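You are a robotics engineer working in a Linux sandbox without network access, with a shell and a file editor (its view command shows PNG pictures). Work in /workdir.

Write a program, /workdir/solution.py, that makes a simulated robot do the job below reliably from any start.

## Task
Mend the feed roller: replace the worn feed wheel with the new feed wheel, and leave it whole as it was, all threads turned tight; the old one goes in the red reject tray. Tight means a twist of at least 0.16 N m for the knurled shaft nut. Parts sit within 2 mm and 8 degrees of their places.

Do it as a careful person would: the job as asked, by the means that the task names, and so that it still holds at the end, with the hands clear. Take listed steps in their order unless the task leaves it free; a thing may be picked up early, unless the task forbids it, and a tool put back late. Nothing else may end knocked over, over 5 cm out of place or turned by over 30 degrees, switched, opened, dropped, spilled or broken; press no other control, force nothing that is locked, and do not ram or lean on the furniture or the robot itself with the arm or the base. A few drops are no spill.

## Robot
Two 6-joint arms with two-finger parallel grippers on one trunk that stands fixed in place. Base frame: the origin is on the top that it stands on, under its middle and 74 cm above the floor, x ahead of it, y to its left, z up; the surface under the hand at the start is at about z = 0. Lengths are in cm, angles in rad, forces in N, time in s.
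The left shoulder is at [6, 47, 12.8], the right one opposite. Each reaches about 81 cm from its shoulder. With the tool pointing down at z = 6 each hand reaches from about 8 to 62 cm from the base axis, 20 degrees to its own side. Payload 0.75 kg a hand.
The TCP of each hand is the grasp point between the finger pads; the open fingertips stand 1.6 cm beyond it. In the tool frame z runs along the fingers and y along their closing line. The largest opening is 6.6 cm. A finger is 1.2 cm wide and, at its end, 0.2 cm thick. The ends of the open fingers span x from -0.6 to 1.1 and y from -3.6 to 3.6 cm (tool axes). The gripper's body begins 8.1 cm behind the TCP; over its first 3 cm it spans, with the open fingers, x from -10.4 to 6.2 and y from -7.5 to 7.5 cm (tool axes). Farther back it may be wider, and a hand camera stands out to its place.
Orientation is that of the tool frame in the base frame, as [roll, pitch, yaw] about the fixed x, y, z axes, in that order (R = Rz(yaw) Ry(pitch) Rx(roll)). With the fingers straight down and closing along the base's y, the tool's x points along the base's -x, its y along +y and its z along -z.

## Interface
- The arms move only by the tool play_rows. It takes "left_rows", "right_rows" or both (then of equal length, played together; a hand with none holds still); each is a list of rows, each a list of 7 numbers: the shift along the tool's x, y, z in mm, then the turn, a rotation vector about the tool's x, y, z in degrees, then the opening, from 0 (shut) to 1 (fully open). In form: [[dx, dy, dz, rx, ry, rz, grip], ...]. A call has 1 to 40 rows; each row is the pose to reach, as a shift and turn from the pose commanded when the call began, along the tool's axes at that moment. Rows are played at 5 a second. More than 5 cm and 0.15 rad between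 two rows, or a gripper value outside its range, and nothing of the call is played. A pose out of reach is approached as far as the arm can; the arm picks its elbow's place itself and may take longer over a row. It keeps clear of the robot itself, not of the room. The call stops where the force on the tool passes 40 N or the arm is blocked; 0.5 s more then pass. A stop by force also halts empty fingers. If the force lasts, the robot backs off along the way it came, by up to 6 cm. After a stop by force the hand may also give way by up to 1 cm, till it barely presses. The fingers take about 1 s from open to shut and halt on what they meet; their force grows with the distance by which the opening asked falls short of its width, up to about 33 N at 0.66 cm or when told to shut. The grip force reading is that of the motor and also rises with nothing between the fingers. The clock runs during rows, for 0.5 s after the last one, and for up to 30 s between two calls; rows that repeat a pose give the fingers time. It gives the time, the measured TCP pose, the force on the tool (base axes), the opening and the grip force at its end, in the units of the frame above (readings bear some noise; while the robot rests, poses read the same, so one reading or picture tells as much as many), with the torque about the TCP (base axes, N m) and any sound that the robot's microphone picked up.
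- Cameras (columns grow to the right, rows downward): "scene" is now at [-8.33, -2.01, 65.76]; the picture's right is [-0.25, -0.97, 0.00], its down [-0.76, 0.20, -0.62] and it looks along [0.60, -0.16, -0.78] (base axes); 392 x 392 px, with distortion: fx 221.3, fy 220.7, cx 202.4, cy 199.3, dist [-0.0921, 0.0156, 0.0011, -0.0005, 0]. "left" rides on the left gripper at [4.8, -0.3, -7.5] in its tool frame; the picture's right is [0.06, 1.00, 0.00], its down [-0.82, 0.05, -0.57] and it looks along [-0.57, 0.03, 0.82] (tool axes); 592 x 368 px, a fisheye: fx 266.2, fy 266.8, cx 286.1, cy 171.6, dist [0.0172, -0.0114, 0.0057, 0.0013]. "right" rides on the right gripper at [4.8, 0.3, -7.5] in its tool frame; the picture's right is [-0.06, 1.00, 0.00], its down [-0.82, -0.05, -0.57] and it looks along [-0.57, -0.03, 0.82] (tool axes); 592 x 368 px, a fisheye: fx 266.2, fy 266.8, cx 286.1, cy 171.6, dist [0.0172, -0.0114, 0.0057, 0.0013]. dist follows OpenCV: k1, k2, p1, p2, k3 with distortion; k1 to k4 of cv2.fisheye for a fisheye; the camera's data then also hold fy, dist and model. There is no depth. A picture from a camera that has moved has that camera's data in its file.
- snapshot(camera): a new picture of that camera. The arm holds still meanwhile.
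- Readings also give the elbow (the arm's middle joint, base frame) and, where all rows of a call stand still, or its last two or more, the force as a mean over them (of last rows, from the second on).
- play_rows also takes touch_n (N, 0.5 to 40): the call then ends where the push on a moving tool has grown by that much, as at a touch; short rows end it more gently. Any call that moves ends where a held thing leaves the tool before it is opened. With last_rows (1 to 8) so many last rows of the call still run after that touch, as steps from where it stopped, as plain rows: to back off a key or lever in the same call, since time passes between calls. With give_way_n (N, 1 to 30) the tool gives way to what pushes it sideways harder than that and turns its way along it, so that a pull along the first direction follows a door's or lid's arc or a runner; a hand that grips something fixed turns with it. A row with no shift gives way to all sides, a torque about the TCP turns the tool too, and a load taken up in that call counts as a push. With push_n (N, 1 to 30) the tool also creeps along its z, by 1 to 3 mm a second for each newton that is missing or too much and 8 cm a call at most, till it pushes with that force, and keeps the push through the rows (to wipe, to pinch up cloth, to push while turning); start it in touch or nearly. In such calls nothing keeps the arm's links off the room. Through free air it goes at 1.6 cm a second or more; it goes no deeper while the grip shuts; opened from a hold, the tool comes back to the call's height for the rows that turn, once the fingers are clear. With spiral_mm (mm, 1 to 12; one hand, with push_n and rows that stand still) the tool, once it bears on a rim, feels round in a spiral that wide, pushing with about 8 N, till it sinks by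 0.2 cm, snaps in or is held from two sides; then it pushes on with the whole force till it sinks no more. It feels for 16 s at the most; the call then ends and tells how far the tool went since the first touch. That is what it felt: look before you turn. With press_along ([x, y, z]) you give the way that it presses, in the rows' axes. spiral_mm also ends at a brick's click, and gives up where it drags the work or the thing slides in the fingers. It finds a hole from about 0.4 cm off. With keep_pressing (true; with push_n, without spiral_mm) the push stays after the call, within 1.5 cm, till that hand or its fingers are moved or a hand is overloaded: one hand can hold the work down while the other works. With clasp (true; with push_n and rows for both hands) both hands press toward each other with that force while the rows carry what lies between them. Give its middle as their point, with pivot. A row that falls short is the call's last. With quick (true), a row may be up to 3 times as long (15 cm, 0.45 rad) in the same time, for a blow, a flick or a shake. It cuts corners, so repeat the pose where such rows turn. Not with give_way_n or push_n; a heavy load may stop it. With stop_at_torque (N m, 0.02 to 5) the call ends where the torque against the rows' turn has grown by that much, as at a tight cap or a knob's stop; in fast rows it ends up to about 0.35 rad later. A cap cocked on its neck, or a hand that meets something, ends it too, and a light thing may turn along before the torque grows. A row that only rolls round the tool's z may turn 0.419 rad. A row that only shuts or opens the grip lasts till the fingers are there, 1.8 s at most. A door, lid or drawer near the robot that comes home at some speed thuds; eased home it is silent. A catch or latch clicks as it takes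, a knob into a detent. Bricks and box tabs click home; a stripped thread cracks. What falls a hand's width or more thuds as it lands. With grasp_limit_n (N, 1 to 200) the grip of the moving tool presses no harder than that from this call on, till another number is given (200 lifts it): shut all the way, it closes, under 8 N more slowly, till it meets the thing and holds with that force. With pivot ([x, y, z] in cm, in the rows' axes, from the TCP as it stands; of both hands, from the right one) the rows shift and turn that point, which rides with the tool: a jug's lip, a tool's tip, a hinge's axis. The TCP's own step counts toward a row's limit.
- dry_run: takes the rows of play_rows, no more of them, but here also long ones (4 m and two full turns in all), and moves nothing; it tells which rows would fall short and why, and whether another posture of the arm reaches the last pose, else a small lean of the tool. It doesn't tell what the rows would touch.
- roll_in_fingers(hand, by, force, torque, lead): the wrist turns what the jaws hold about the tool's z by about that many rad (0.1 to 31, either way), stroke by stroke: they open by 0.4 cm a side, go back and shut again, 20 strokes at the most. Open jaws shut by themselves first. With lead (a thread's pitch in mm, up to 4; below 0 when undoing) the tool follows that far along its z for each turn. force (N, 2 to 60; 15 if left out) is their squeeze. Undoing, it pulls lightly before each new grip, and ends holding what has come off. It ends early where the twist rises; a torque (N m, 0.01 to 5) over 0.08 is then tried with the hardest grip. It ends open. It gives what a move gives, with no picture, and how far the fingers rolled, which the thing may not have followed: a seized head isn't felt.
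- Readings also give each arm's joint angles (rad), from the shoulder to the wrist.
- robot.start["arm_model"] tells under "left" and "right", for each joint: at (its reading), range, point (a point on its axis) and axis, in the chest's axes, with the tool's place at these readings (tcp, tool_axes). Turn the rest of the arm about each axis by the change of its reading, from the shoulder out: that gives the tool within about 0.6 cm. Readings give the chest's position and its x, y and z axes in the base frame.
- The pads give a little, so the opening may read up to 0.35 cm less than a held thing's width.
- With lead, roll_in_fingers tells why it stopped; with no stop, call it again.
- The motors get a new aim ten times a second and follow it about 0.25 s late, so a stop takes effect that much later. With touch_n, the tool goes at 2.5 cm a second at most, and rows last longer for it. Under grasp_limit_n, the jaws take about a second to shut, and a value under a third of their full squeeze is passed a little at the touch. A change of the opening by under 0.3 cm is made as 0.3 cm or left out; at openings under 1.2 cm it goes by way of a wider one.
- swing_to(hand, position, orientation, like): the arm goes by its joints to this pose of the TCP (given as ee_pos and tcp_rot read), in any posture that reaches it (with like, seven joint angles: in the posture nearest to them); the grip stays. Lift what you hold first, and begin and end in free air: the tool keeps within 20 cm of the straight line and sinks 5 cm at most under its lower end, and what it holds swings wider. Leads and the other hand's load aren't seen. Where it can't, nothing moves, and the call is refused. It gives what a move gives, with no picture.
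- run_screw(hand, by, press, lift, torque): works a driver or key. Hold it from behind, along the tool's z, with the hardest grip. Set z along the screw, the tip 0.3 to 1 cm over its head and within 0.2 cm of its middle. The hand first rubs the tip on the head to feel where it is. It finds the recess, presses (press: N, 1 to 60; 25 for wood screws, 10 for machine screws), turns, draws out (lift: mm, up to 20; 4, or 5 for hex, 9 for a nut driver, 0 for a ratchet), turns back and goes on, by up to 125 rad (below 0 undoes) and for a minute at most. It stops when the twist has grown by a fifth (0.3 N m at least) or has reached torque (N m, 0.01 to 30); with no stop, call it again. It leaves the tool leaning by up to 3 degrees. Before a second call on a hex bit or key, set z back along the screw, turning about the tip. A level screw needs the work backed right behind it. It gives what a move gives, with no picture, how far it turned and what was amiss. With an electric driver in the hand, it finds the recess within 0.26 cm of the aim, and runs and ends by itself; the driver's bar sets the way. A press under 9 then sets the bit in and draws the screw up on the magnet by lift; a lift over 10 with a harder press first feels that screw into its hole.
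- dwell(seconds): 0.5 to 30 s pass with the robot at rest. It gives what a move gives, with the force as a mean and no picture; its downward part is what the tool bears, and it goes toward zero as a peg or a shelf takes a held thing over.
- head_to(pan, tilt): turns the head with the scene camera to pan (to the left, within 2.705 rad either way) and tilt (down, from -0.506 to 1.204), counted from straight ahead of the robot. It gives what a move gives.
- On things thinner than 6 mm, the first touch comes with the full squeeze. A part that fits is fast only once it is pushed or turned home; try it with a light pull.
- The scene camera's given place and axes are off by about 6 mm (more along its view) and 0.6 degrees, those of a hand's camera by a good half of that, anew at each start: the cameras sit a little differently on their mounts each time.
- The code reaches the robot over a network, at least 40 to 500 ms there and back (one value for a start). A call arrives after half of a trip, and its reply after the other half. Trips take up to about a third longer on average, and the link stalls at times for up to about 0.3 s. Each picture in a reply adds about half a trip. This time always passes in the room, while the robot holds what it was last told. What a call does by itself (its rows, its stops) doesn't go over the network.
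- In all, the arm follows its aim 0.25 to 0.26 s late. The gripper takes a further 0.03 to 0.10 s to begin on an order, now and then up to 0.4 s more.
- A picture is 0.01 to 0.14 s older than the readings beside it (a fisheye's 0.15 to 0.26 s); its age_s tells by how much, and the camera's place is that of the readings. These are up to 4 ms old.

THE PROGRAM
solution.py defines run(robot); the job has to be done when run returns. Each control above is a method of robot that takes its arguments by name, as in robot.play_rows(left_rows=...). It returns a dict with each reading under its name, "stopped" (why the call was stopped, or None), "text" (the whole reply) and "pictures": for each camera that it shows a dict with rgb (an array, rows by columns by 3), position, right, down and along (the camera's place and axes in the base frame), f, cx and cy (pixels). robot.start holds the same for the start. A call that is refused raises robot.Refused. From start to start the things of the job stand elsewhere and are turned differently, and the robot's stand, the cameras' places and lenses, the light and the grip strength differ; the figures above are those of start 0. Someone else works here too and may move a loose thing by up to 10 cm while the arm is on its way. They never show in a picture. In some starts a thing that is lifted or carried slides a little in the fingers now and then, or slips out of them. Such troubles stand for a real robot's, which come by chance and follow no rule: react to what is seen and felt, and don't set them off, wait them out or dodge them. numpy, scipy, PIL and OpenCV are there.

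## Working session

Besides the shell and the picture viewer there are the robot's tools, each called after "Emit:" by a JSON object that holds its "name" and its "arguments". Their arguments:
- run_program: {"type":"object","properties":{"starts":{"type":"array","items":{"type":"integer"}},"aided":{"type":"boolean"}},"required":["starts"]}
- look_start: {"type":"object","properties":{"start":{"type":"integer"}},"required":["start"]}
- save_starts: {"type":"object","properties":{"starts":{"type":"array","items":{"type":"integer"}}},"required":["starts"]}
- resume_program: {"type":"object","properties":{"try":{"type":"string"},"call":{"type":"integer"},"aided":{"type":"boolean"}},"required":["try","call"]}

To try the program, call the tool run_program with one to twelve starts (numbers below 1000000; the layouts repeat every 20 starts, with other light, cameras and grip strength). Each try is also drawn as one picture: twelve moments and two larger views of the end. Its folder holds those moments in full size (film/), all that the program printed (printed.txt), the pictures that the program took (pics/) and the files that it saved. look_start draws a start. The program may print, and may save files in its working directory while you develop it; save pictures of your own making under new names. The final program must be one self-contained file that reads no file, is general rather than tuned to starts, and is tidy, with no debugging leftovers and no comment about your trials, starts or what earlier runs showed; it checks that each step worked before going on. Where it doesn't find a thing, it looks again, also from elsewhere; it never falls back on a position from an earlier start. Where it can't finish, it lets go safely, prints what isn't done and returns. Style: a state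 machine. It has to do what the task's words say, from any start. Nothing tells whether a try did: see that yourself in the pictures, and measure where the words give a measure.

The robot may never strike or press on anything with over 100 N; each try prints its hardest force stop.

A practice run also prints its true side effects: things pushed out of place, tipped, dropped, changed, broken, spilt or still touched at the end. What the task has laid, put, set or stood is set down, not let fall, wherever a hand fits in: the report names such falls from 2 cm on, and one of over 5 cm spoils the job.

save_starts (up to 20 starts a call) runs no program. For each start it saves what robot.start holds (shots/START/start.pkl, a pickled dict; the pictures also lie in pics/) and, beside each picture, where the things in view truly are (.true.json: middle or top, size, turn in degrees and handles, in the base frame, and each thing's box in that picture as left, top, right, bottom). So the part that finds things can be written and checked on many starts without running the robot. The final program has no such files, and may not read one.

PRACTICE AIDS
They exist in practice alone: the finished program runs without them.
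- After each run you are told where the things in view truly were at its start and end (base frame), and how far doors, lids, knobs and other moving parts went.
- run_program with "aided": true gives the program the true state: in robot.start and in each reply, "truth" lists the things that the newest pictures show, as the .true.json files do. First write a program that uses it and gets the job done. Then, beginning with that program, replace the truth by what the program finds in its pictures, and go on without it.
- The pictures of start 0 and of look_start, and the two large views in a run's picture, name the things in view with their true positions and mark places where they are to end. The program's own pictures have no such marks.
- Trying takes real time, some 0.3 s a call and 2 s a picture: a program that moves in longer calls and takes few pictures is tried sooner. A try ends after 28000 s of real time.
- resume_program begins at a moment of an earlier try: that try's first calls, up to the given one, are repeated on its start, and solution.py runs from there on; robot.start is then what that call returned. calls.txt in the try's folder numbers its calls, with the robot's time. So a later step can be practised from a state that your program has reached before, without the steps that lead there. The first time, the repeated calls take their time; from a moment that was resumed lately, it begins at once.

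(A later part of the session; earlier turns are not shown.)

```bash
cd /workdir && cat src/f_job.py
```

```text
# ---------------------------------------------------------------- the job

GAP = 1.7               # how much wider than a part the fingers open
STROKE = 5.0            # the wrist's turn in one stroke at the nut
NUT_FREE = SHAFT_TOP + NUT.half     # the nut's height as it leaves its thread
TIGHT = 0.30            # the twist to be read at the nut: 0.16 N m, the wrist's friction and a margin
PATIENCE = 8            # how often a step is begun with one thing
TURNS = np.radians(np.arange(-160, 161, 20))
LEANS = np.radians(np.arange(-42, 43, 7))

# Views over the bench: the TCP's distance and direction from the shoulder, and the hand's turn and lean.
OVERVIEWS = [(30, 35, -75, 0), (30, 55, 75, 0), (22, 45, 0, 0), (41, 45, 0, 5),
             (38, 20, 0, 0), (38, 68, 0, 0), (42, 35, -60, 0), (42, 55, 60, 0)]
# Views of the roller: the TCP's distance from the shaft and its height, and the hand's turn.
ROLLER_VIEWS = [(7, 26, 55), (8, 19, 0), (3, 27, 0), (7, 24, -85), (9, 18, -45), (7, 26, -45), (2, 24, -35)]


class State(Enum):
    FIND_ROLLER = auto()
    CALIBRATE = auto()
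    SURVEY = auto()
    CHOOSE = auto()
    SEARCH = auto()
    UNSCREW = auto()
    TAKE_OFF = auto()
    PARK = auto()
    DISCARD = auto()
    FETCH = auto()
    TURN_OVER = auto()
    PUT_ON = auto()
    SCREW_ON = auto()
    RUN_DOWN = auto()
    TIGHTEN = auto()
    INSPECT = auto()
    GIVE_UP = auto()
    WITHDRAW = auto()
    DONE = auto()


AFTER_SETBACK = {State.FIND_ROLLER: State.FIND_ROLLER, State.CALIBRATE: State.FIND_ROLLER,
                 State.GIVE_UP: State.WITHDRAW, State.WITHDRAW: State.DONE}


class Job:
    """The state machine. Each state is a method that returns the next; after a setback, CHOOSE starts
    afresh from where the things are known to be."""

    def __init__(self, robot):
        self.arm = Arm(robot)
        self.kinematics = self.arm.kinematics
        self.scene = Scene(self.arm)
        self.home = self.arm.tool
        self.pictures = [self.arm.picture_from(robot.start["pictures"]["right"])]
        self.state = State.FIND_ROLLER
        self.visits = Counter()
        self.trouble = None     # the last setback
        self.thing = None       # the thing being dealt with
        self.hold = None        # its pose in the tool's frame while it is held
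        self.misses = 0         # the setbacks since it was gripped

    def run(self):
        while self.state is not State.DONE:
            self.state = self.step()
        self.report()

    def step(self):
        self.visits[self.state, self.thing] += 1
        if self.state is not State.CHOOSE and self.visits[self.state, self.thing] > PATIENCE:
            return State.GIVE_UP
        try:
            return getattr(self, self.state.name.lower())()
        except (Setback, self.arm.robot.Refused, np.linalg.LinAlgError) as trouble:
            self.trouble = str(trouble)
            self.misses += 1
            return AFTER_SETBACK.get(self.state, State.CHOOSE)

    def report(self):
        undone = [f"{part} is not home on the shaft" for part in self.scene.stack if part.where is not Where.SEATED]
        if self.scene.worn.where is not Where.TRAY:
            undone.append("the worn wheel is not in the reject tray")
        print(f"Not done: {'; '.join(undone)}. Last setback: {self.trouble}." if undone else "The roller is mended.")

    def favoured_turn(self):
        """The hand's turn to be preferred; it differs each time that a step is begun again."""
        return rad((0, 70, -70, 140, -140)[(self.visits[self.state, self.thing] - 1) % 5])

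    # ------------------------------------------------------------ moving and looking

    def move(self, *poses, **options):
        done = self.arm.move(*poses, **options)
        self.check_held()
        return done

    def travel(self, target, width=None):
        """Goes up, across and down to a pose."""
        if self.hold is None and self.arm.opening == 0:
            self.arm.grip(self.arm.width + GAP)
        rise = self.kinematics.overhead(self.arm.aim)
        if not self.arm.anchored and self.move(rise):
            self.arm.anchor()
        if not self.move(rise, self.kinematics.overhead(target), target, width=width):
            raise Setback("the arm was stopped on its way")

    def look(self):
        picture = self.arm.look()
        self.check_held()
        self.scene.take_in(picture)
        return picture

    def look_from(self, view):
        self.travel(view, FULL_OPENING)
        return self.look()

    def overviews(self):
        return [hand_pose(apply(upright(*self.kinematics.shoulder[:2], HIGH, rad(bearing)), (distance, 0, 0)),
                          rad(bearing + turn), rad(lean)) for distance, bearing, turn, lean in OVERVIEWS]

    def facing(self, place, distance, height, turn):
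        """The tool's pose at a distance before a place, with the camera looking toward it."""
        yaw = self.kinematics.bearing(place[:3, 3]) + turn
        return hand_pose(apply(upright(*place[:2, 3], height, yaw), (-distance, 0, 0)), yaw)

    def view_of(self, place, heights):
        """A pose for looking at a place, from as low as there is room for."""
        options = []
        for height in (*heights, CRUISE, HIGH):
            for turn in TURNS:
                wanted = self.facing(place, 6, height, turn)
                tool = self.kinematics.above(wanted, 0)
                if norm((tool[:3, 3] - self.kinematics.shoulder)[:2]) > 16:
                    cost = 0.08 * height + 0.3 * abs(turn - self.favoured_turn()) + 0.1 * apart(tool, wanted)
                    options.append((cost, tool))
        return self.scene.roomiest(options, FULL_OPENING)

    def examine(self, thing, place):
        """Has a close look for a thing at a place, and tells whether it is there."""
        picture = self.look_from(self.view_of(place, (11, 15, 19) if thing.kind.round else ()))
        return self.scene.recognise(picture, thing, place)

    def examine_shaft(self, part):
        view = self.facing(self.scene.roller, 7, 20, 0.4 * self.favoured_turn() - rad(25))
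        return self.scene.find_on_shaft(self.look_from(view), part)

    # ------------------------------------------------------------ holding

    def shut(self):
        self.arm.grip(0)
        if not -0.55 < self.arm.width - self.thing.kind.width < 0.2:
            self.thing.where = Where.LOST
            raise Setback(f"{self.thing} was not gripped")

    def begin_hold(self):
        self.hold, self.thing.where, self.misses = inv(self.arm.tool) @ self.thing.place, Where.HAND, 0

    def end_hold(self, where=Where.LOST):
        self.thing.place, self.thing.where, self.hold = self.arm.tool @ self.hold, where, None

    def check_held(self):
        if self.hold is not None and self.arm.width < self.thing.kind.width - 0.8:
            self.end_hold()
            raise Setback(f"{self.thing} slipped from the fingers")

    def measure_hold(self, picture):
        """Finds the part's pose in the fingers anew, as it may have slid, and tells whether that worked."""
        kind, to_camera = self.thing.kind, inv(self.arm.mount)
        fit = fit_thing(picture, kind, to_camera @ self.hold, (0.3, 0.3, 0.3, 0.03, 0.03))
        for slide in (0.0, 0.5):
            other = fit_thing(picture, kind, to_camera @ shifted(self.hold, slide * UP), (0.4, 0.4, 0.4, 0.1, 0.1),
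                              (14, 9, 5, 3, 2, 2))
            fit = other if other.count > 1.1 * fit.count else fit
        if fit.support > 0.5:
            self.hold = self.arm.mount @ keyed(picture, kind, fit.pose)
        return fit.support > 0.5

    def held_well(self):
        return self.misses < 2 and tilt_of(DOWN @ self.hold) < rad(4 if self.thing.kind is NUT else 12)

    def carrying(self, place):
        """The tool's pose that brings the held part to a place."""
        return place @ inv(self.hold)

    def foot(self):
        """The height of the held part's lowest point."""
        place = self.arm.tool @ self.hold
        return place[2, 3] - self.thing.kind.height_at(tilt_of(place))

    # ------------------------------------------------------------ states: finding things

    def find_roller(self):
        first = 4 * ((self.visits[self.state, None] - 1) % 2)
        for view in self.overviews()[first:first + 4]:
            self.travel(view, FULL_OPENING)
            self.pictures.append(self.arm.look())
        if not self.scene.find_roller(self.pictures):
            raise Setback("the feed roller was not found")
        return State.CALIBRATE

    def calibrate(self):
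        """Sights the roller from several sides, and sees which of its wheels is the worn one."""
        seen = []
        for distance, height, turn in ROLLER_VIEWS:
            self.travel(self.facing(self.scene.roller, distance, height, rad(turn)))
            self.pictures.append(self.arm.look())
            if self.scene.sight_roller(self.pictures[-1], (24, 16, 10, 6, 3, 2) if len(seen) < 3 else (10, 6, 3, 2)):
                seen.append(self.pictures[-1])
        if len(seen) < 5:
            raise Setback("the feed roller could not be measured")
        self.scene.find_worn(seen)
        return State.SURVEY

    def survey(self):
        """Maps the bench from the pictures so far, and sees where to look for the tray and the new wheel."""
        for picture in self.pictures:
            self.scene.take_in(self.arm.placed(picture))
        for thing in self.scene.things:
            if thing.where is Where.LOST:
                self.scene.guess(self.pictures, thing)
        self.pictures = []
        return State.CHOOSE

    def search(self):
        """Looks for a lost thing where it was last, then about that place, then all over the bench."""
        thing, last, views, tried = self.thing, self.thing.place, self.overviews(), []
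        if last is not None:
            at_shaft = last[2, 3] > 5 and apart(last, self.scene.roller) < 10
            if at_shaft and self.examine_shaft(thing) or self.examine(thing, last):
                return State.CHOOSE
            views.insert(0, self.view_of(last, ()))
        for view in views:
            for lead in self.scene.leads(self.look_from(view), thing):
                if all(apart(lead, other) > 3 for other in tried):
                    tried.append(lead)
                    if self.examine(thing, lead):
                        return State.CHOOSE
        raise Setback(f"{thing} was not found")

    # ------------------------------------------------------------ states: what comes next

    def due(self):
        """The part whose turn it is: the topmost down to the worn wheel, then the lowest that is missing."""
        scene = self.scene
        if scene.worn.where is Where.SEATED:
            return max((part for part in scene.things if part.where is Where.SEATED), key=lambda part: part.seat)
        if scene.worn.where is not Where.TRAY:
            return scene.worn
        return next((part for part in scene.stack if part.where is not Where.SEATED), None)

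    def choose(self):
        if self.hold is not None:
            if self.thing.kind in RIGHTED:
                return State.TURN_OVER if tilt_of(DOWN @ self.hold) > rad(30) else State.PARK
            if self.thing is not self.due() or not self.held_well():
                return State.PARK
            if self.thing is self.scene.worn:
                return State.DISCARD if self.scene.tray.lying else State.PARK
            return State.SCREW_ON if self.thing.kind is NUT else State.PUT_ON
        amiss = [thing for where in (Where.LOST, Where.HANGING, Where.ASTRAY)
                 for thing in self.scene.things if thing.where is where]
        self.thing = amiss[0] if amiss else self.due()
        if self.thing is None:
            return State.INSPECT
        if self.thing.where is Where.LOST:
            return State.SEARCH
        if self.thing.lying:
            return State.FETCH
        return State.UNSCREW if self.thing.kind is NUT else State.TAKE_OFF

    # ------------------------------------------------------------ states: on the bench

    def fetch(self):
        """Takes a lying part up, across its axis and where the hand has the most room; aslant if it is upturned."""
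        part, kind, place = self.thing, self.thing.kind, self.thing.place
        slant = LEANS[-1] if kind in RIGHTED else 0.0
        ahead, axis, options = self.kinematics.bearing(place[:3, 3]), place[:3, 2], []
        for yaw in math.atan2(axis[1], axis[0]) + np.radians(np.arange(0, 360, 15)):
            for lean in LEANS:
                tool = grasp_pose(kind, place, yaw, lean)
                if abs(tool[:3, 1] @ axis) < 0.15:
                    turn = wrap(yaw - ahead) - self.favoured_turn()
                    options.append((0.25 * abs(turn) + 3 * abs(tilt_of(DOWN @ inv(tool) @ place) - slant), tool))
        part.where = Where.LOST
        grasp = self.scene.roomiest(options, kind.width + GAP, part)
        self.travel(self.kinematics.above(grasp, 6), kind.width + GAP)
        if not self.scene.confirm(self.look(), part) or part.kind is not kind:
            raise Setback(f"{part} is no longer where it was")
        grasp = shifted(grasp, (part.place - place)[:3, 3])
        if not self.move(self.kinematics.above(grasp, 3), grasp, stride=0.8, touch_n=20.0):
            part.where = Where.LOST
            raise Setback(f"the hand met something over {part}")
        self.arm.settle(0.08)
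        self.shut()
        self.begin_hold()
        self.move(self.kinematics.above(grasp, 3), stride=1.0)
        return State.CHOOSE

    def standing(self, tool, point):
        """A pose of the tool, shifted so that the held part stands on a point."""
        place = tool @ self.hold
        return shifted(tool, point + self.thing.kind.height_at(tilt_of(place)) * UP - place[:3, 3])

    def hover_over(self, spots, floor, gap, tilt=0.0):
        """Brings the held part over the best of some spots, and gives the tool's pose that stands it there."""
        options = []
        for cost, spot_point in spots:
            point = np.r_[spot_point, floor]
            for turn in TURNS:
                for lean in LEANS:
                    tool = self.standing(hand_pose(point, self.kinematics.bearing(point) + turn, lean), point)
                    options.append((cost + 0.2 * abs(turn) + 5 * abs(tilt_of(tool @ self.hold) - tilt), tool))
        tool = self.scene.roomiest(options, self.thing.kind.width + gap)
        point = np.r_[(tool @ self.hold)[:2, 3], floor]
        self.travel(self.kinematics.above(tool, 7))
        self.measure_hold(self.look())
        return self.standing(tool, point)

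    def set_down(self, tool, floor, gap):
        """Lowers the held part and lets go of it, unless it meets something too soon. Tells whether it did."""
        if self.move(self.kinematics.above(tool, 4), shifted(tool, 1.2 * UP), stride=1.2, touch_n=20.0):
            self.move(shifted(tool, -0.2 * UP), stride=0.3, touch_n=20.0)
        if self.foot() > floor + 0.6:
            return False
        self.end_hold()
        self.arm.grip(self.arm.width + gap)
        self.move(self.kinematics.above(tool, 4), self.kinematics.above(tool, 6), stride=1.5)
        self.thing.place = upright(*self.thing.place[:2, 3], floor + self.thing.kind.half, yaw_of(self.thing.place))
        self.scene.confirm(self.look(), self.thing)
        return True

    def park(self):
        """Sets the held part down on a free spot of the bench."""
        tool = self.hover_over(self.scene.parking_spots(), 0.0, GAP)
        if not self.set_down(tool, 0.0, GAP):
            self.scene.bench.block(tool)
            raise Setback(f"{self.thing} met something on its way down")
        return State.CHOOSE

    def turn_over(self):
        """Stands the held part on its edge, from where the next grip lays it on its other face. The sprocket
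        cannot stand so: it is dragged over its edge, and swivels between loosened pads."""
        part, kind = self.thing, self.thing.kind
        tool = self.hover_over(self.scene.parking_spots(), 0.0, GAP, tilt=math.pi / 2)
        way = 2 * unit((tool @ self.hold)[:3, 2] * (1, 1, 0))
        self.move(shifted(tool, 2 * UP - way), shifted(tool, -0.2 * UP - way), stride=0.4)
        if kind is UPTURNED_SPROCKET:
            self.arm.grip(0, force=12.0)
            self.move(shifted(tool, -0.6 * UP - way), shifted(tool, -1.0 * UP + way), stride=0.25)
        self.end_hold()
        part.kind, part.place = RIGHTED[kind], part.place @ DOWN
        self.arm.grip(kind.width + GAP)
        self.move(self.kinematics.above(self.arm.aim, 6), stride=1.5)
        return State.CHOOSE

    def discard(self):
        """Sets the worn wheel down in the tray."""
        tool = self.hover_over(self.scene.tray_spots(), TRAY_FLOOR, GAP / 2)
        if not self.scene.tray.lying or not self.set_down(tool, TRAY_FLOOR, GAP / 2):
            self.scene.tray.where = Where.LOST
            raise Setback("the tray is no longer where it was")
        return State.CHOOSE

    # ------------------------------------------------------------ states: at the shaft

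    def lift_off(self):
        """Lifts the held part clear of the shaft, or else lets go of it."""
        if not self.move(shifted(self.arm.aim, (SHAFT_TOP + 1 - self.foot()) * UP), stride=0.5):
            if self.foot() < SHAFT_TOP + 0.3:
                self.end_hold()
            raise Setback(f"{self.thing} did not come off the shaft")

    def take_off(self):
        """Takes the topmost part off the shaft."""
        part, kind = self.thing, self.thing.kind
        part.place = self.scene.on_shaft(part.place[2, 3])
        yaw = self.kinematics.bearing(part.place[:3, 3]) + 0.3 * self.favoured_turn() - rad(40)
        grasp = grasp_pose(kind, part.place, yaw)
        self.travel(shifted(grasp, max(2.5, SHAFT_TOP + TIP + 1.5 - grasp[2, 3]) * UP), kind.width + GAP)
        if not self.move(grasp, stride=0.8):
            part.where = Where.LOST
            raise Setback(f"the hand met something over {part}")
        self.arm.settle(0.08)
        self.shut()
        self.begin_hold()
        self.lift_off()
        return State.CHOOSE

    def lined_up(self, height, turn):
        """The held part's pose on the shaft's axis at which it fits, with the hand turned about so far."""
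        place, period = self.scene.on_shaft(height), self.thing.kind.period
        wanted = self.kinematics.bearing(place[:3, 3]) + turn - yaw_of(self.carrying(place) @ DOWN)
        return place @ upright(0, 0, 0, period * round(wanted / period) if period else wanted)

    def hover_over_shaft(self, turn):
        """Brings the held part over the shaft and measures both; gives its pose as it meets the shaft's end."""
        kind = self.thing.kind
        self.travel(self.carrying(self.lined_up(SHAFT_TOP + 1.5 + kind.half, turn)))
        picture = self.look()
        if not self.measure_hold(picture) or not self.held_well():
            raise Setback(f"{self.thing} is not held well")
        self.scene.sight_roller(picture.hiding([(picture.tool @ self.hold, kind.solids)]))
        place = self.lined_up(SHAFT_TOP + kind.half, turn)
        self.move(self.carrying(shifted(place, 0.5 * UP)), stride=0.4)
        return place

    def pass_step(self, place, level):
        """Lowers the held part past a step of the shaft; where it bears on it, it feels round for the way in."""
        def at(x=0.0, y=0.0, yaw=0.0):
            return self.carrying(shifted(place, (x, y, level - 0.55 - SHAFT_TOP)) @ upright(0, 0, 0, yaw))
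        self.move(at(), stride=0.3)
        for radius, twist in ((0.35, rad(5)), (0.5, rad(9))):
            for rows in np.arange(1, 37).reshape(3, 12):
                if self.foot() < level - 0.27:
                    return True
                widths = radius * np.sqrt(rows / 36)
                self.move(*map(at, widths * np.cos(0.9 * rows), widths * np.sin(0.9 * rows),
                               twist * np.sin(rows * math.pi / 2)))
        return self.foot() < level - 0.27

    def put_on(self):
        """Lowers the held part down the shaft onto its seat."""
        part, kind = self.thing, self.thing.kind
        place = self.hover_over_shaft(0.3 * self.favoured_turn() - rad(25))
        if all(self.pass_step(place, level) for level in STEPS if level > part.seat):
            self.move(self.carrying(shifted(place, (part.seat - 0.25 - place[2, 3]) * UP)), stride=0.35)
        if self.foot() > part.seat - kind.half + 0.6:
            self.lift_off()
            raise Setback(f"{part} did not go down the shaft")
        self.end_hold()
        self.arm.grip(kind.width + GAP)
        self.move(self.kinematics.overhead(self.arm.aim), stride=1.2)
        self.examine_shaft(part)
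        return State.CHOOSE

    # ------------------------------------------------------------ states: the nut

    def grip_nut(self, turn):
        """Takes hold of the nut on the shaft anew, on the wrist's axis and with the hand turned so far."""
        arm, place = self.arm, self.scene.on_shaft(self.thing.place[2, 3])
        grasp = grasp_pose(NUT, place, self.kinematics.bearing(place[:3, 3]) + turn) @ pose((PAD, 0, 0))
        if arm.anchored and arm.opening == 0 and apart(arm.tool, grasp) < 1:
            arm.grip(NUT.width + GAP)
            arm.roll(-turn - arm.goal[5], rate=0.4)
        else:
            self.travel(shifted(grasp, 2.5 * UP), NUT.width + GAP)
        self.move(grasp, stride=0.6)
        arm.settle(0.1)
        self.shut()

    def turn_nut(self, angle, **options):
        """Turns the gripped nut, clockwise for a positive angle, and tells whether it turned all the way."""
        before = self.arm.joints[5]
        done = self.arm.roll(angle, **options)
        height = self.thing.place[2, 3] - PITCH * (self.arm.joints[5] - before) / (2 * math.pi)
        self.thing.place, self.thing.where = self.scene.on_shaft(min(height, NUT_FREE)), Where.HANGING
        return done

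    def follows_pull(self):
        """Pulls lightly at the held nut, and tells whether it comes along."""
        before = self.arm.tool
        for lift, least in ((0.6, 0.1), (0.5, 0.4)):
            self.move(shifted(self.arm.aim, lift * UP), stride=0.2)
            if self.arm.tool[2, 3] - before[2, 3] < least:
                self.move(before, stride=0.4)
                return False
        return True

    def unscrew(self):
        """Undoes the nut stroke by stroke, till it follows a light pull."""
        self.scene.tight = False
        for _ in range(12):
            self.grip_nut(-STROKE / 2)
            self.turn_nut(-STROKE, rate=0.3)
            if self.thing.place[2, 3] > NUT_FREE - 0.12:
                self.begin_hold()
                if self.follows_pull():
                    self.lift_off()
                    return State.CHOOSE
                self.thing.where, self.hold = Where.HANGING, None
        self.thing.where = Where.LOST
        raise Setback("the nut did not come off")

    def screw_on(self):
        """Sets the nut on the shaft's end, and turns it till its thread has caught."""
        pressed = shifted(self.hover_over_shaft(STROKE / 2), -0.3 * UP)
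        self.arm.settle(0.07)
        self.move(self.carrying(pressed), stride=0.2)
        self.move(*[self.carrying(pressed @ upright(0, 0, 0, -turn)) for turn in np.linspace(0, STROKE, 41)[1:]],
                  turn=0.13)
        if self.follows_pull():
            self.thing.kind = UPTURNED_NUT if self.misses > 0 else NUT      # its two faces look alike
            raise Setback("the nut's thread did not catch")
        self.end_hold(Where.HANGING)
        self.thing.place = self.scene.on_shaft(NUT_FREE - PITCH * STROKE / (2 * math.pi))
        return State.RUN_DOWN

    def run_down(self):
        """Turns the nut down stroke by stroke, till the twist rises at its seat."""
        nut, binds = self.thing, 0
        while nut.place[2, 3] > nut.seat - 0.4 and binds < 2:
            self.grip_nut(STROKE / 2)
            if not self.turn_nut(STROKE, rate=0.2 if nut.place[2, 3] > nut.seat + 0.2 else 0.13, stop_at_torque=0.12):
                if nut.place[2, 3] < nut.seat + 0.25:
                    return State.TIGHTEN
                binds += 1
        nut.where = Where.LOST
        raise Setback("the nut did not run down")

    def tighten(self):
        """Turns the nut on in small steps till it is tight, and sees that it sits at its height."""
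        if self.arm.joints[5] > 2.0:
            self.grip_nut(0.0)
        twists = [0.0]
        while twists[-1] < TIGHT and len(twists) < 17:
            self.turn_nut(0.05, rate=0.025)
            twists.append(self.arm.twist())
        if twists[-1] < TIGHT and min(twists[-3:]) < 0.75 * TIGHT:
            return State.RUN_DOWN
        self.scene.tight, self.thing.where = True, Where.LOST
        self.examine_shaft(self.thing)
        return State.CHOOSE

    # ------------------------------------------------------------ states: the end

    def inspect(self):
        """Makes sure that the worn wheel still lies in the tray."""
        worn = self.scene.worn
        self.examine(worn, worn.place)
        return State.WITHDRAW if worn.where is Where.TRAY and self.scene.tray.lying else State.CHOOSE

    def give_up(self):
        """Sets down what the hand holds: on a free spot, or else on what is beneath it."""
        if self.hold is not None:
            with contextlib.suppress(Setback):
                self.park()
        if self.hold is not None:
            self.move(shifted(self.arm.aim, -self.foot() * UP), stride=0.5, touch_n=15.0)
            self.end_hold()
        return State.WITHDRAW

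    def withdraw(self):
        self.travel(self.home, FULL_OPENING)
        return State.DONE


def run(robot):
    Job(robot).run()
```

```bash
cd /workdir && cat src/c_things.py src/e_scene.py
```

```text
# ---------------------------------------------------------------- the things of the job


@dataclass
class Zone:
    """A ring at some height of a thing that shows a paint, or that does not."""
    paint: str
    height: float
    inner: np.ndarray
    outer: np.ndarray
    wanted: bool = True


@dataclass(eq=False)
class Kind:
    """A sort of thing, modelled about its middle."""
    name: str
    solids: list
    zones: list
    width: float = 0.0          # across the place where it is gripped
    tips: float = 0.0           # height of the gripping fingertips above its foot
    key: np.ndarray = None      # the bore, where that has to line up with the shaft
    period: float = 0.0         # the turn after which it fits the shaft again
    repeat: float = 0.0         # the turn from one of its teeth to the next
    round: bool = True
    gone: float = 0.6           # the share of bare bench in its place that shows it to be gone

    @property
    def half(self):
        return max(solid.top for solid in self.solids)

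    @property
    def radius(self):
        return max(solid.outline.max() for solid in self.solids)

    def height_at(self, tilt):
        """How high its middle is above what it stands on, when it is tilted."""
        return self.solids[0].outline.max() * math.sin(tilt) + self.half * abs(math.cos(tilt))

    def absence(self, picture, seen):
        """How much bare bench a picture shows where it would be at a pose in the camera's frame."""
        return picture.paint_at("wood", apply(seen, self.solids[0].rims(0.82)))

    def likeness(self, picture, seen):
        """How well the colours agree with such a pose."""
        face, side = self.zones[0], np.sign(inv(seen)[2, 3])
        points = circuit((face.inner + face.outer) / 2, side * face.height)[::15]
        return min(1.0, 1.5 * picture.paint_at(face.paint, apply(seen, points))) * (1 - self.absence(picture, seen))**2


def ring(paint, height, inner, outer, wanted=True):
    return Zone(paint, height, disc(inner), disc(outer), wanted)


def toothed(count, root, tip, first):
    flank = np.clip((1 - abs(wrap(ANGLES - first, 2 * math.pi / count)) * count / math.pi) / 0.84, 0, 1)
    return root + (tip - root) * flank**2.1


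HEXAGON = polygon([0.89] * 6, rad(30))
DOUBLE_D = np.minimum(disc(0.81), polygon([9, 0.6, 9, 0.6]))
HUB = Solid(disc(1.71), -1.2, 1.2, "any", counts=(40, 0))

WHEEL = Kind("feed wheel", [Solid(disc(2.495), -1.12, 1.12, "orange", disc(1.71), 0.12, (64, 0)), HUB],
             [ring("orange", 1.2, 1.85, 2.3), ring("grey", 1.2, 1.15, 1.6), ring("orange", 0, 3.4, 4, False)],
             width=5.0, tips=0.75, key=HEXAGON, period=rad(60))
WORN_WHEEL = Kind("worn feed wheel", [Solid(disc(2.45), -1.13, 1.13, "brown", disc(1.71), counts=(0, 0)), HUB],
                  [ring("brown", 1.2, 1.85, 2.25), ring("grey", 1.2, 1.15, 1.6)], width=4.9, tips=0.9)
SPACER = Kind("spacer", [Solid(disc(1.5), -0.8, 0.8, "dark", disc(1.06), 0.08, (48, 16))],
              [ring("black", 0.8, 1.1, 1.45), ring("black", 0, 2.1, 2.6, False), ring("grey", 0.8, 0.7, 1.0, False)],
              width=3.0, tips=0.45)
BEARING = Kind("bearing", [Solid(disc(1.75), -0.55, 0.55, "any", disc(1.5), counts=(0, 0)),
                           Solid(disc(1.5), -0.55, 0.55, "dark", disc(1.04), counts=(48, 36)),
                           Solid(disc(1.04), -0.55, 0.55, "any", disc(0.78), counts=(0, 0))],
               [ring("black", 0.55, 1.12, 1.42), ring("black", 0.55, 1.6, 2.2, False),
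                ring("wood", 0.55, 0.8, 1.7, False), ring("black", 0.55, 0.75, 0.95, False)],
               width=3.5, tips=0.2)
SPROCKET = Kind("sprocket", [Solid(toothed(14, 2.33, 2.76, rad(2.2)), -0.8, -0.35, "dark", DOUBLE_D, counts=(150, 0)),
                             Solid(disc(1.5), -0.35, 0.8, "dark", DOUBLE_D, counts=(0, 0))],
                [ring("black", 0, 1.1, 2.1), ring("black", -0.6, 3.1, 3.6, False)],
                width=3.0, tips=0.75, key=DOUBLE_D, period=math.pi, repeat=2 * math.pi / 14)
NUT = Kind("nut", [Solid(disc(1.5), -0.7, 0.7, "any", disc(0.51), 0.075, (48, 16))],
           [ring("gold", 0.7, 0.7, 1.3), ring("gold", 0, 2.1, 2.6, False)], width=3.0, tips=0.4)

# A fall may leave a part upside down, which matters for these two. The sprocket is then gripped by its teeth.
UPTURNED_SPROCKET = Kind("upturned sprocket",
                         [Solid(toothed(14, 2.33, 2.76, 0), 0.35, 0.8, "dark", DOUBLE_D, counts=(150, 0)),
                          Solid(disc(1.5), -0.8, 0.35, "dark", DOUBLE_D, counts=(0, 0))],
                         SPROCKET.zones, width=5.55, tips=0.4, repeat=SPROCKET.repeat)
UPTURNED_NUT = replace(NUT, name="upturned nut")
RIGHTED = {UPTURNED_SPROCKET: SPROCKET, UPTURNED_NUT: NUT}

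TRAY_SIDES = polygon([5.0, 6.5, 5.0, 6.5])
TRAY_WALLS = Solid(TRAY_SIDES, -1.5, 1.5, "red", TRAY_SIDES - 0.6, counts=(0, 0))
TRAY_FLOOR = 0.4
TRAY = Kind("reject tray", [Solid(TRAY_SIDES, -1.5, 1.5, "red", counts=(80, 0))],
            [Zone("red", 1.5, disc(0), TRAY_SIDES - 0.5), Zone("red", 0, TRAY_SIDES + 1.5, TRAY_SIDES + 3, False)],
            round=False, gone=0.25)

# The roller, about the foot of its shaft: the fixed pieces, and the parts with the heights of their middles.
BASE = [Solid(polygon([3.95, 4.45, 3.95, 4.45]), 0, 1.2, "blue", rounding=0.2, counts=(64, 0)),
        Solid(polygon([1.175, 6.665, 1.175, 6.665]), 0, 0.83, "blue", rounding=0.05, counts=(80, 0))]
SHAFT = [Solid(disc(2.3), 1.2, 3.3, "blue", counts=(0, 0)),
         Solid(disc(1.75), 3.3, 4.4, "grey", counts=(0, 0)),
         Solid(disc(0.9), 4.4, 14.7, "grey", counts=(0, 0)),
         Solid(disc(0.72), 14.7, 17.45, "grey", counts=(0, 0)),
         Solid(disc(0.4), 17.45, 18.4, "grey", counts=(0, 0))]
STACK = [(WHEEL, 5.6), (SPACER, 7.6), (WHEEL, 9.6), (SPACER, 11.6), (WHEEL, 13.6), (BEARING, 15.4),
         (SPROCKET, 16.8), (NUT, 18.3)]
ROLLER_ZONES = [ring("blue", 1.2, 2.8, 3.8), ring("wood", 9.6, 0, 1.8, False), ring("black", 16.4, 0, 2.4)]
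SHAFT_TOP = 18.4
STEPS = (SHAFT_TOP, 17.45, 15.85, 14.75)    # the tops of the shaft's thread, flats, round and hexagon
PITCH = 0.15
FLAT = rad(6)       # the greatest tilt of a thing that counts as lying flat


def only(paints, solids):
    """The edges of these solids that bound one of these paints."""
    def edges(eye):
        points, normals, found = visible_edges(solids, eye)
        keep = np.isin(found, paints)
        return points[keep], normals[keep], found[keep]
    return edges


def fit_thing(picture, kind, guess, spread, reaches=(8, 5, 3, 2, 2), others=()):
    """Fits a thing near a guessed pose in the camera's frame; the other solids are given in its own."""
    turns = np.linspace(-0.5, 0.5, 5)[1:] * kind.repeat if kind.repeat else [0.0]
    spread = (*spread, 0.2 if kind.repeat or not kind.round else 0.01)
    fits = [fit_edges(picture, lambda eye: visible_edges(kind.solids, eye, others),
                      guess @ upright(0, 0, 0, turn), spread, reaches) for turn in turns]
    return replace(max(fits, key=lambda fit: fit.count), kind=kind)


def best_of(picture, fits):
    """The best of some fits of things, or None if none of them convinces."""
    fits = [fit for fit in fits if fit.support > 0.45 and fit.count >= 14 and (fit.kind.round or fit.share > 0.5)
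            and fit.kind.likeness(picture, fit.pose) > 0.3]
    return max(fits, key=lambda fit: fit.count * fit.support, default=None)


def keyed(picture, kind, seen):
    """A pose in the camera's frame, turned about its axis to the way the bore is seen to lie."""
    if kind.key is None:
        return seen
    turns = np.arange(0, kind.period - 1e-6, kind.repeat or rad(1))
    rim, tangents = trace(kind.key, 60)
    strength = []
    for turn in turns:
        frame = seen @ upright(0, 0, kind.half, turn)
        pixels = picture.project(apply(frame, rim))
        along = unit(picture.project(apply(frame, rim + 0.01 * tangents)) - pixels)
        strength.append(np.tanh(picture.edge_strength("any", pixels, along[:, ::-1] * (1, -1), np.zeros(1))).mean())
    if kind.repeat:
        turn = turns[np.argmax(strength)]
    else:
        peak = np.maximum(np.array(strength) - np.percentile(strength, 70), 0) ** 2
        turn = np.angle((peak * np.exp(2j * math.pi * turns / kind.period)).sum()) * kind.period / (2 * math.pi)
    return seen @ upright(0, 0, 0, wrap(turn, kind.period))


def fit_near(picture, kind, guess):
    """Fits a thing near a guessed pose in the base frame; one that lies flat is kept so."""
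    seen = inv(picture.camera) @ guess
    flat = (0.6, 0.6, 0.004 * norm(seen[:3, 3]) + 0.05, 0.008, 0.008)
    spread = flat if tilt_of(guess) < FLAT else (0.4, 0.4, 0.4, 0.1, 0.1)
    return fit_thing(picture, kind, seen, spread, (10, 7, 4, 3, 2, 2))


def fit_tilted(picture, kind, point, floor):
    """Fits a part that leans or stands on its edge where the picture shows a point."""
    fits = []
    for tilt in np.radians([25, 55, 90]):
        middle = picture.on_ray(point, floor + kind.height_at(tilt))
        for toward in np.radians(np.arange(0, 180 if tilt > 1.5 else 360, 45)):
            guess = pose(middle, (tilt * math.cos(toward), tilt * math.sin(toward), 0))
            fit = fit_thing(picture, kind, inv(picture.camera) @ guess, (0.8, 0.8, 0.8, 0.3, 0.3), (12, 8, 5, 3, 2))
            place = picture.camera @ fit.pose
            if -0.6 < place[2, 3] - floor - kind.height_at(tilt_of(place)) < 1.8:
                fits.append(fit)
    return fits


# ---------------------------------------------------------------- the bench

CELL = 0.25
CORNER = np.array([0.0, -70.0])
GRID = CORNER + CELL * np.stack(np.meshgrid(np.arange(300), np.arange(380), indexing="ij"), -1)


def bench_pixels(picture, height, every=1):
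    """Where the picture shows the bench's cells, taken at a height."""
    cells = GRID[::every, ::every]
    return picture.project(apply(inv(picture.camera), np.dstack([cells, np.full(cells.shape[:2], height)])))


def spot(picture, zones, height, yaws=(0.0,), least=0.2, most=4):
    """The likeliest poses of a thing whose middle is at this height, best first."""
    scores = np.ones((len(yaws), *GRID.shape[:2]), np.float32)
    for zone in zones:
        pixels = bench_pixels(picture, height + zone.height)
        seen = np.float32(picture.shows(pixels))
        shown = sample(picture.maps[zone.paint], pixels)
        shown = (shown if zone.wanted else 1 - shown) * seen
        span = CELL * np.arange(-int(zone.outer.max() / CELL), int(zone.outer.max() / CELL) + 1)
        radius, direction = np.hypot(span[:, None], span), np.arctan2(span, span[:, None])
        for score, yaw in zip(scores, yaws):
            index = np.rint(wrap(direction - yaw) * 360 / math.pi).astype(int)
            kernel = np.float32((radius >= zone.inner[index]) & (radius <= zone.outer[index]))
            kernel /= kernel.sum()
            covered = cv2.filter2D(seen, -1, kernel, borderType=cv2.BORDER_CONSTANT)
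            matched = cv2.filter2D(shown, -1, kernel, borderType=cv2.BORDER_CONSTANT)
            score *= matched / np.maximum(covered, 0.6 if zone.wanted else 0.3)
    best, places = scores.max(0), []
    while len(places) < most and best.max() > least:
        cell = np.unravel_index(best.argmax(), best.shape)
        places.append(upright(*GRID[cell], height, yaws[scores[:, cell[0], cell[1]].argmax()]))
        best[norm(GRID - GRID[cell], axis=-1) < 3] = 0
    return places


def spot_flat(picture, kind):
    return spot(picture, kind.zones, kind.half, (0.0,) if kind.round else np.radians(np.arange(0, 180, 15)))


def spot_lumps(picture, kind):
    """Places where something no bigger than a part has bare bench about it."""
    zones = [ring("wood", 0, 0, 0.8 * kind.radius, False), ring("wood", 0, kind.radius + 1, kind.radius + 2)]
    return spot(picture, zones, kind.half, least=0.3, most=3)


class Bench:
    """How high things may stand on the bench: a place is known free where wood was seen behind it."""
    LEVELS = (24, 20, 16, 13, 10, 8, 6, 4.5, 3, 1.5, 0)
    UNSEEN = 28.0
    MARGINS = (0.0, 0.5, 1.0, 1.5, 2.0)

    def __init__(self):
        self.cells = GRID[::2, ::2]
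        self.heights = np.full(self.cells.shape[:2], self.UNSEEN, np.float32)

    def carve(self, picture):
        bare = cv2.erode(cv2.medianBlur(picture.maps["wood"], 5), np.ones((3, 3)))
        for level in self.LEVELS:
            if level < picture.camera[2, 3] - 6:
                pixels = bench_pixels(picture, level, 2)
                free = picture.shows(pixels) & (sample(bare, pixels) > 0.6)
                self.heights[free] = np.minimum(self.heights[free], level)

    def block(self, place):
        self.heights[encloses(place, disc(4), self.cells)] = 4

    def showing(self, things, gone=()):
        """A copy on which known things take the place of what was seen about them; those gone leave none."""
        other = copy.deepcopy(self)
        for place, solids in (*things, *gone):
            other.heights[encloses(place, np.max([solid.outline for solid in solids], 0) + 1, self.cells)] = 0
        for place, solids in things:
            for solid in solids:
                covered = encloses(place, solid.outline, self.cells) & ~encloses(place, solid.bore, self.cells)
                other.heights[covered] = np.maximum(other.heights[covered], place[2, 3] + solid.top)
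        return other

    def gauge(self):
        """A function that tells how far points stay clear, up to the widest margin."""
        grown = np.array([cv2.dilate(self.heights, cv2.getStructuringElement(cv2.MORPH_ELLIPSE, (2 * k + 1,) * 2))
                          for k in range(len(self.MARGINS))])
        grown = np.where(grown > 0, grown + np.minimum(self.MARGINS, 1.0)[:, None, None], -1)

        def room(points):
            row, column = np.clip(np.rint((points[:, :2] - CORNER) / (2 * CELL)).astype(int),
                                  0, np.array(self.heights.shape) - 1).T
            touching = (points[:, 2] < grown[:, row, column]).sum(1)
            if touching[0]:
                return -math.inf
            return 0.5 * (touching[1:] == 0).sum() - 0.4 * math.tanh(touching.sum() / 200)
        return room



# ---------------------------------------------------------------- what is known of the workplace


class Setback(Exception):
    """A step did not work."""


class Where(Enum):
    SEATED = auto()     # in its place on the shaft
    HANGING = auto()    # on the shaft, but not home
    HAND = auto()
    BENCH = auto()      # flat on the bench
    ASTRAY = auto()     # leaning, on its edge, upside down or on something else
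    TRAY = auto()
    LOST = auto()       # to be looked for, first where it was last


@dataclass(eq=False)
class Thing:
    kind: Kind
    where: Where
    seat: float = None          # the height of its middle on the shaft
    place: np.ndarray = None

    def __str__(self):
        return "the " + self.kind.name

    @property
    def lying(self):
        return self.where in (Where.BENCH, Where.ASTRAY, Where.TRAY)

    @property
    def looks(self):
        """The kinds that a picture may show it to be."""
        either_way = (SPROCKET, UPTURNED_SPROCKET)
        return either_way if self.kind in either_way else (self.kind,)


class Scene:
    """Keeps track of the roller, its parts, the tray and the free bench, from the hand's pictures."""

    def __init__(self, arm):
        self.arm = arm
        self.calibration = Calibration(arm)
        self.bench = Bench()
        self.stack = [Thing(kind, Where.SEATED, seat) for kind, seat in STACK]
        self.worn = Thing(WORN_WHEEL, Where.LOST)
        self.tray = Thing(TRAY, Where.LOST)
        self.things = [self.tray, self.worn, *self.stack]
        self.tight = True

    @property
    def roller(self):
        return self.calibration.roller

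    def on_shaft(self, height):
        return self.roller @ upright(0, 0, height)

    def column(self):
        """The shaft's solids and those of the parts that are seated on it."""
        return SHAFT + [solid.raised(part.seat) for part in self.things if part.where is Where.SEATED
                        for solid in part.kind.solids]

    def lying_parts(self, apart_from=None):
        return [(part.place, part.kind.solids) for part in self.things
                if part.lying and part not in (self.tray, apart_from)]

    def in_tray(self, place):
        return self.tray.lying and encloses(self.tray.place, TRAY_WALLS.bore, place[:3, 3])

    def floor_under(self, place):
        floors = [solid.top for solid in BASE if encloses(self.roller, solid.outline, place[:3, 3])]
        return TRAY_FLOOR if self.in_tray(place) else max(floors, default=0.0)

    # ------------------------------------------------------------ the roller

    def sight_fingers(self, picture):
        """Fits the open fingers in a picture and takes the fit into the calibration."""
        bare = copy.copy(picture)
        bare.hidden = 0 * picture.hidden
        fit = fit_edges(bare, finger_edges(picture.width), inv(self.arm.mount),
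                        (0.35, 0.35, 0.45, 0.006, 0.006, 0.006), (24, 20, 14, 8, 5, 3, 2))
        if fit.support > 0.75:
            self.calibration.add(fit)

    def find_roller(self, pictures):
        """Begins the calibration with the picture that shows the roller best, and tells whether one does."""
        self.calibration = calibration = Calibration(self.arm)
        for picture in pictures:
            self.sight_fingers(picture)
        edges = only(("blue", "orange"), BASE + self.column())
        fits = [(fit_edges(picture, edges, inv(picture.camera) @ place @ upright(0, 0, 0, yaw),
                           (1.5, 1.5, 1.5, 0.05, 0.05, 0.2), (14, 10, 6, 4, 2, 2)), picture)
                for picture in map(self.arm.placed, pictures)
                for place in spot(picture, ROLLER_ZONES, 0, least=0.1, most=2)
                for yaw in np.radians(np.arange(-90, 90, 30))]
        fits = [(fit, picture) for fit, picture in fits if fit.support > 0.4 and fit.count > 35]
        if fits:
            fit, picture = max(fits, key=lambda entry: entry[0].count * entry[0].support)
            found = picture.camera @ fit.pose
            calibration.origin = upright(*found[:2, 3], 0, yaw_of(found))
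            calibration.add(fit, picture.joints)
        return bool(fits)

    def sight_roller(self, picture, reaches=(4, 3, 2)):
        """Fits the roller in a picture and takes the fit into the calibration."""
        guess, solids = inv(picture.camera) @ self.roller, BASE + self.column()
        spread = np.array([1, 1, 1, 0.03, 0.03, 0.04]) * reaches[0] / 16
        fit = fit_edges(picture, only(("blue", "orange"), solids), guess, spread, reaches)
        fit = fit_edges(picture, only(("blue", "orange", "any"), solids), guess, spread, (2, 2), fit.pose)
        seen = fit.support > 0.4 and fit.count > 30
        if seen:
            self.calibration.add(fit, picture.joints)
        return seen

    def find_worn(self, pictures):
        """Finds the wheel whose tread has lost its colour; the new wheel then takes its place in the stack."""
        def orange(picture, seat):
            towards = unit((picture.camera - self.roller)[:3, 3] * (1, 1, 0))
            tread = circuit(disc(2.45), seat - 0.2)
            points = self.roller[:3, 3] + tread[tread @ towards > 2]
            return picture.paint_at("orange", apply(inv(picture.camera), points))
        shown = {wheel: np.mean([orange(self.arm.placed(picture), wheel.seat) for picture in pictures])
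                 for wheel in self.stack if wheel.kind is WHEEL}
        spare = min(shown, key=shown.get)
        if shown[spare] > 0.5 * np.median(list(shown.values())):
            raise Setback("no wheel on the roller looks worn")
        spare.where, self.worn.where, self.worn.seat = Where.LOST, Where.SEATED, spare.seat
        for part in self.things:
            if part.where is Where.SEATED:
                part.place = self.on_shaft(part.seat)

    def find_on_shaft(self, picture, part):
        """Looks for a part at its seat and on the steps of the shaft, and tells whether it is there."""
        kind = part.kind
        self.sight_roller(picture)
        self.arm.placed(picture)
        fits = [fit_thing(picture, kind, inv(picture.camera) @ self.on_shaft(height), (0.1, 0.1, 0.3, 0.03, 0.03),
                          others=[solid.raised(-height) for solid in SHAFT])
                for height in [part.seat] + [level + kind.half for level in STEPS if level > part.seat]]
        found = best_of(picture, fits)
        if found is None:
            return False
        height = (picture.camera @ found.pose)[2, 3]
        home = abs(height - part.seat) < 0.35 and (self.tight or kind is not NUT)
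        part.place = self.on_shaft(part.seat if home else height)
        part.where = Where.SEATED if home else Where.HANGING
        return True

    # ------------------------------------------------------------ the loose things

    def take_in(self, picture):
        """Maps the bench that a picture shows, and notes which things are no longer where they lay."""
        self.bench.carve(picture)
        for thing in self.things:
            if thing.lying and thing.kind.absence(picture, inv(picture.camera) @ thing.place) > thing.kind.gone:
                thing.where = Where.LOST

    def without_others(self, picture, thing):
        return picture.hiding([(self.roller, self.column()), *self.lying_parts(thing)])

    def leads(self, picture, thing):
        """The places within reach where a picture may show a thing, the likeliest first."""
        picture, kind = self.without_others(picture, thing), thing.kind
        places = spot_flat(picture, kind) + (spot_lumps(picture, kind) if kind.round else [])
        return [place for place in places if 9 < norm((place[:3, 3] - self.arm.kinematics.shoulder)[:2]) < 76]

    def guess(self, pictures, thing):
        """Notes where some pictures show a thing best, as the place to look for it."""
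        fits = [(fit_near(picture, thing.kind, lead), picture) for picture in pictures
                for lead in spot_flat(self.without_others(picture, thing), thing.kind)]
        if fits:
            fit, picture = max(fits, key=lambda entry: entry[0].count * entry[0].support)
            thing.place = picture.camera @ fit.pose

    def recognise(self, picture, thing, near):
        """Looks for a thing about a place, flat or else tilted, and tells whether it is there."""
        kind = thing.kind
        leads = [(lead, self.floor_under(lead)) for lead in self.leads(picture, thing)
                 if apart(lead, near) < kind.radius + 3]
        picture = self.without_others(picture, thing)
        guesses = [upright(*picture.on_ray(lead[:3, 3], floor + kind.half), yaw_of(lead)) for lead, floor in leads]
        found = best_of(picture, [fit_near(picture, look, guess) for guess in guesses for look in thing.looks])
        if found is None and kind.round:
            found = best_of(picture, [fit for lead, floor in leads[:3] for look in thing.looks
                                      for fit in fit_tilted(picture, look, lead[:3, 3], floor)])
        return self.note(picture, thing, found)

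    def confirm(self, picture, part):
        """Measures a part where it is thought to lie, and tells whether it is there."""
        picture = self.without_others(picture, part)
        return self.note(picture, part, best_of(picture, [fit_near(picture, look, part.place) for look in part.looks]))

    def note(self, picture, thing, fit):
        if fit is None:
            thing.where = Where.LOST
            return False
        place = picture.camera @ fit.pose
        if fit.kind is NUT and place[:3, 2] @ thing.place[:3, 2] < -0.5:
            place = place @ DOWN    # its faces look alike: on its edge, it faces the way that it was stood
        flat = tilt_of(place) < FLAT
        thing.kind, thing.place = fit.kind, upright(*place[:3, 3], yaw_of(place)) if flat else place
        if thing is self.worn and self.in_tray(place):
            thing.where = Where.TRAY
        elif flat and self.floor_under(place) == 0 and thing.kind not in RIGHTED:
            thing.where = Where.BENCH
        else:
            thing.where = Where.ASTRAY
        return True

    # ------------------------------------------------------------ room for the hand

    def surroundings(self, taken=None):
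        """The bench with the known things on it, but for a part that is to be taken."""
        things = [(self.roller, BASE + self.column()), *self.lying_parts(taken)]
        if self.tray.lying:
            things.append((self.tray.place, [TRAY_WALLS]))
        return self.bench.showing(things, [] if taken is None else [(taken.place, taken.kind.solids)])

    def roomiest(self, options, width, taken=None):
        """Of some poses of the tool, each with its cost, the one with the most room for its cost."""
        gauge, best, score = self.surroundings(taken).gauge(), None, -math.inf
        for cost, tool in sorted(options, key=lambda option: option[0]):
            if Bench.MARGINS[-1] - cost <= score:
                break
            points = self.arm.kinematics.sweep(tool, width)
            if points is not None and gauge(points) - cost > score:
                best, score = tool, gauge(points) - cost
        if best is None:
            raise Setback("the hand has no room")
        return best

    def parking_spots(self):
        """Free spots of the bench with their costs: those near the roller and far from all else cost least."""
        clear = 2 * CELL * ndimage.distance_transform_edt(self.surroundings().heights < 1)[::4, ::4].ravel()
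        points = self.bench.cells[::4, ::4].reshape(-1, 2)
        reach = norm(points - self.arm.kinematics.shoulder[:2], axis=1)
        costs = 0.03 * norm(points - self.roller[:2, 3], axis=1) + 0.12 * np.maximum(0, 6.5 - clear)
        return [(costs[i], points[i]) for i in np.argsort(costs) if clear[i] > 4 and 22 < reach[i] < 50][:60]

    def tray_spots(self):
        return [(0.1 * abs(along), apply(self.tray.place, (0, along, 0))[:2]) for along in (0, -1.5, 1.5)]
```

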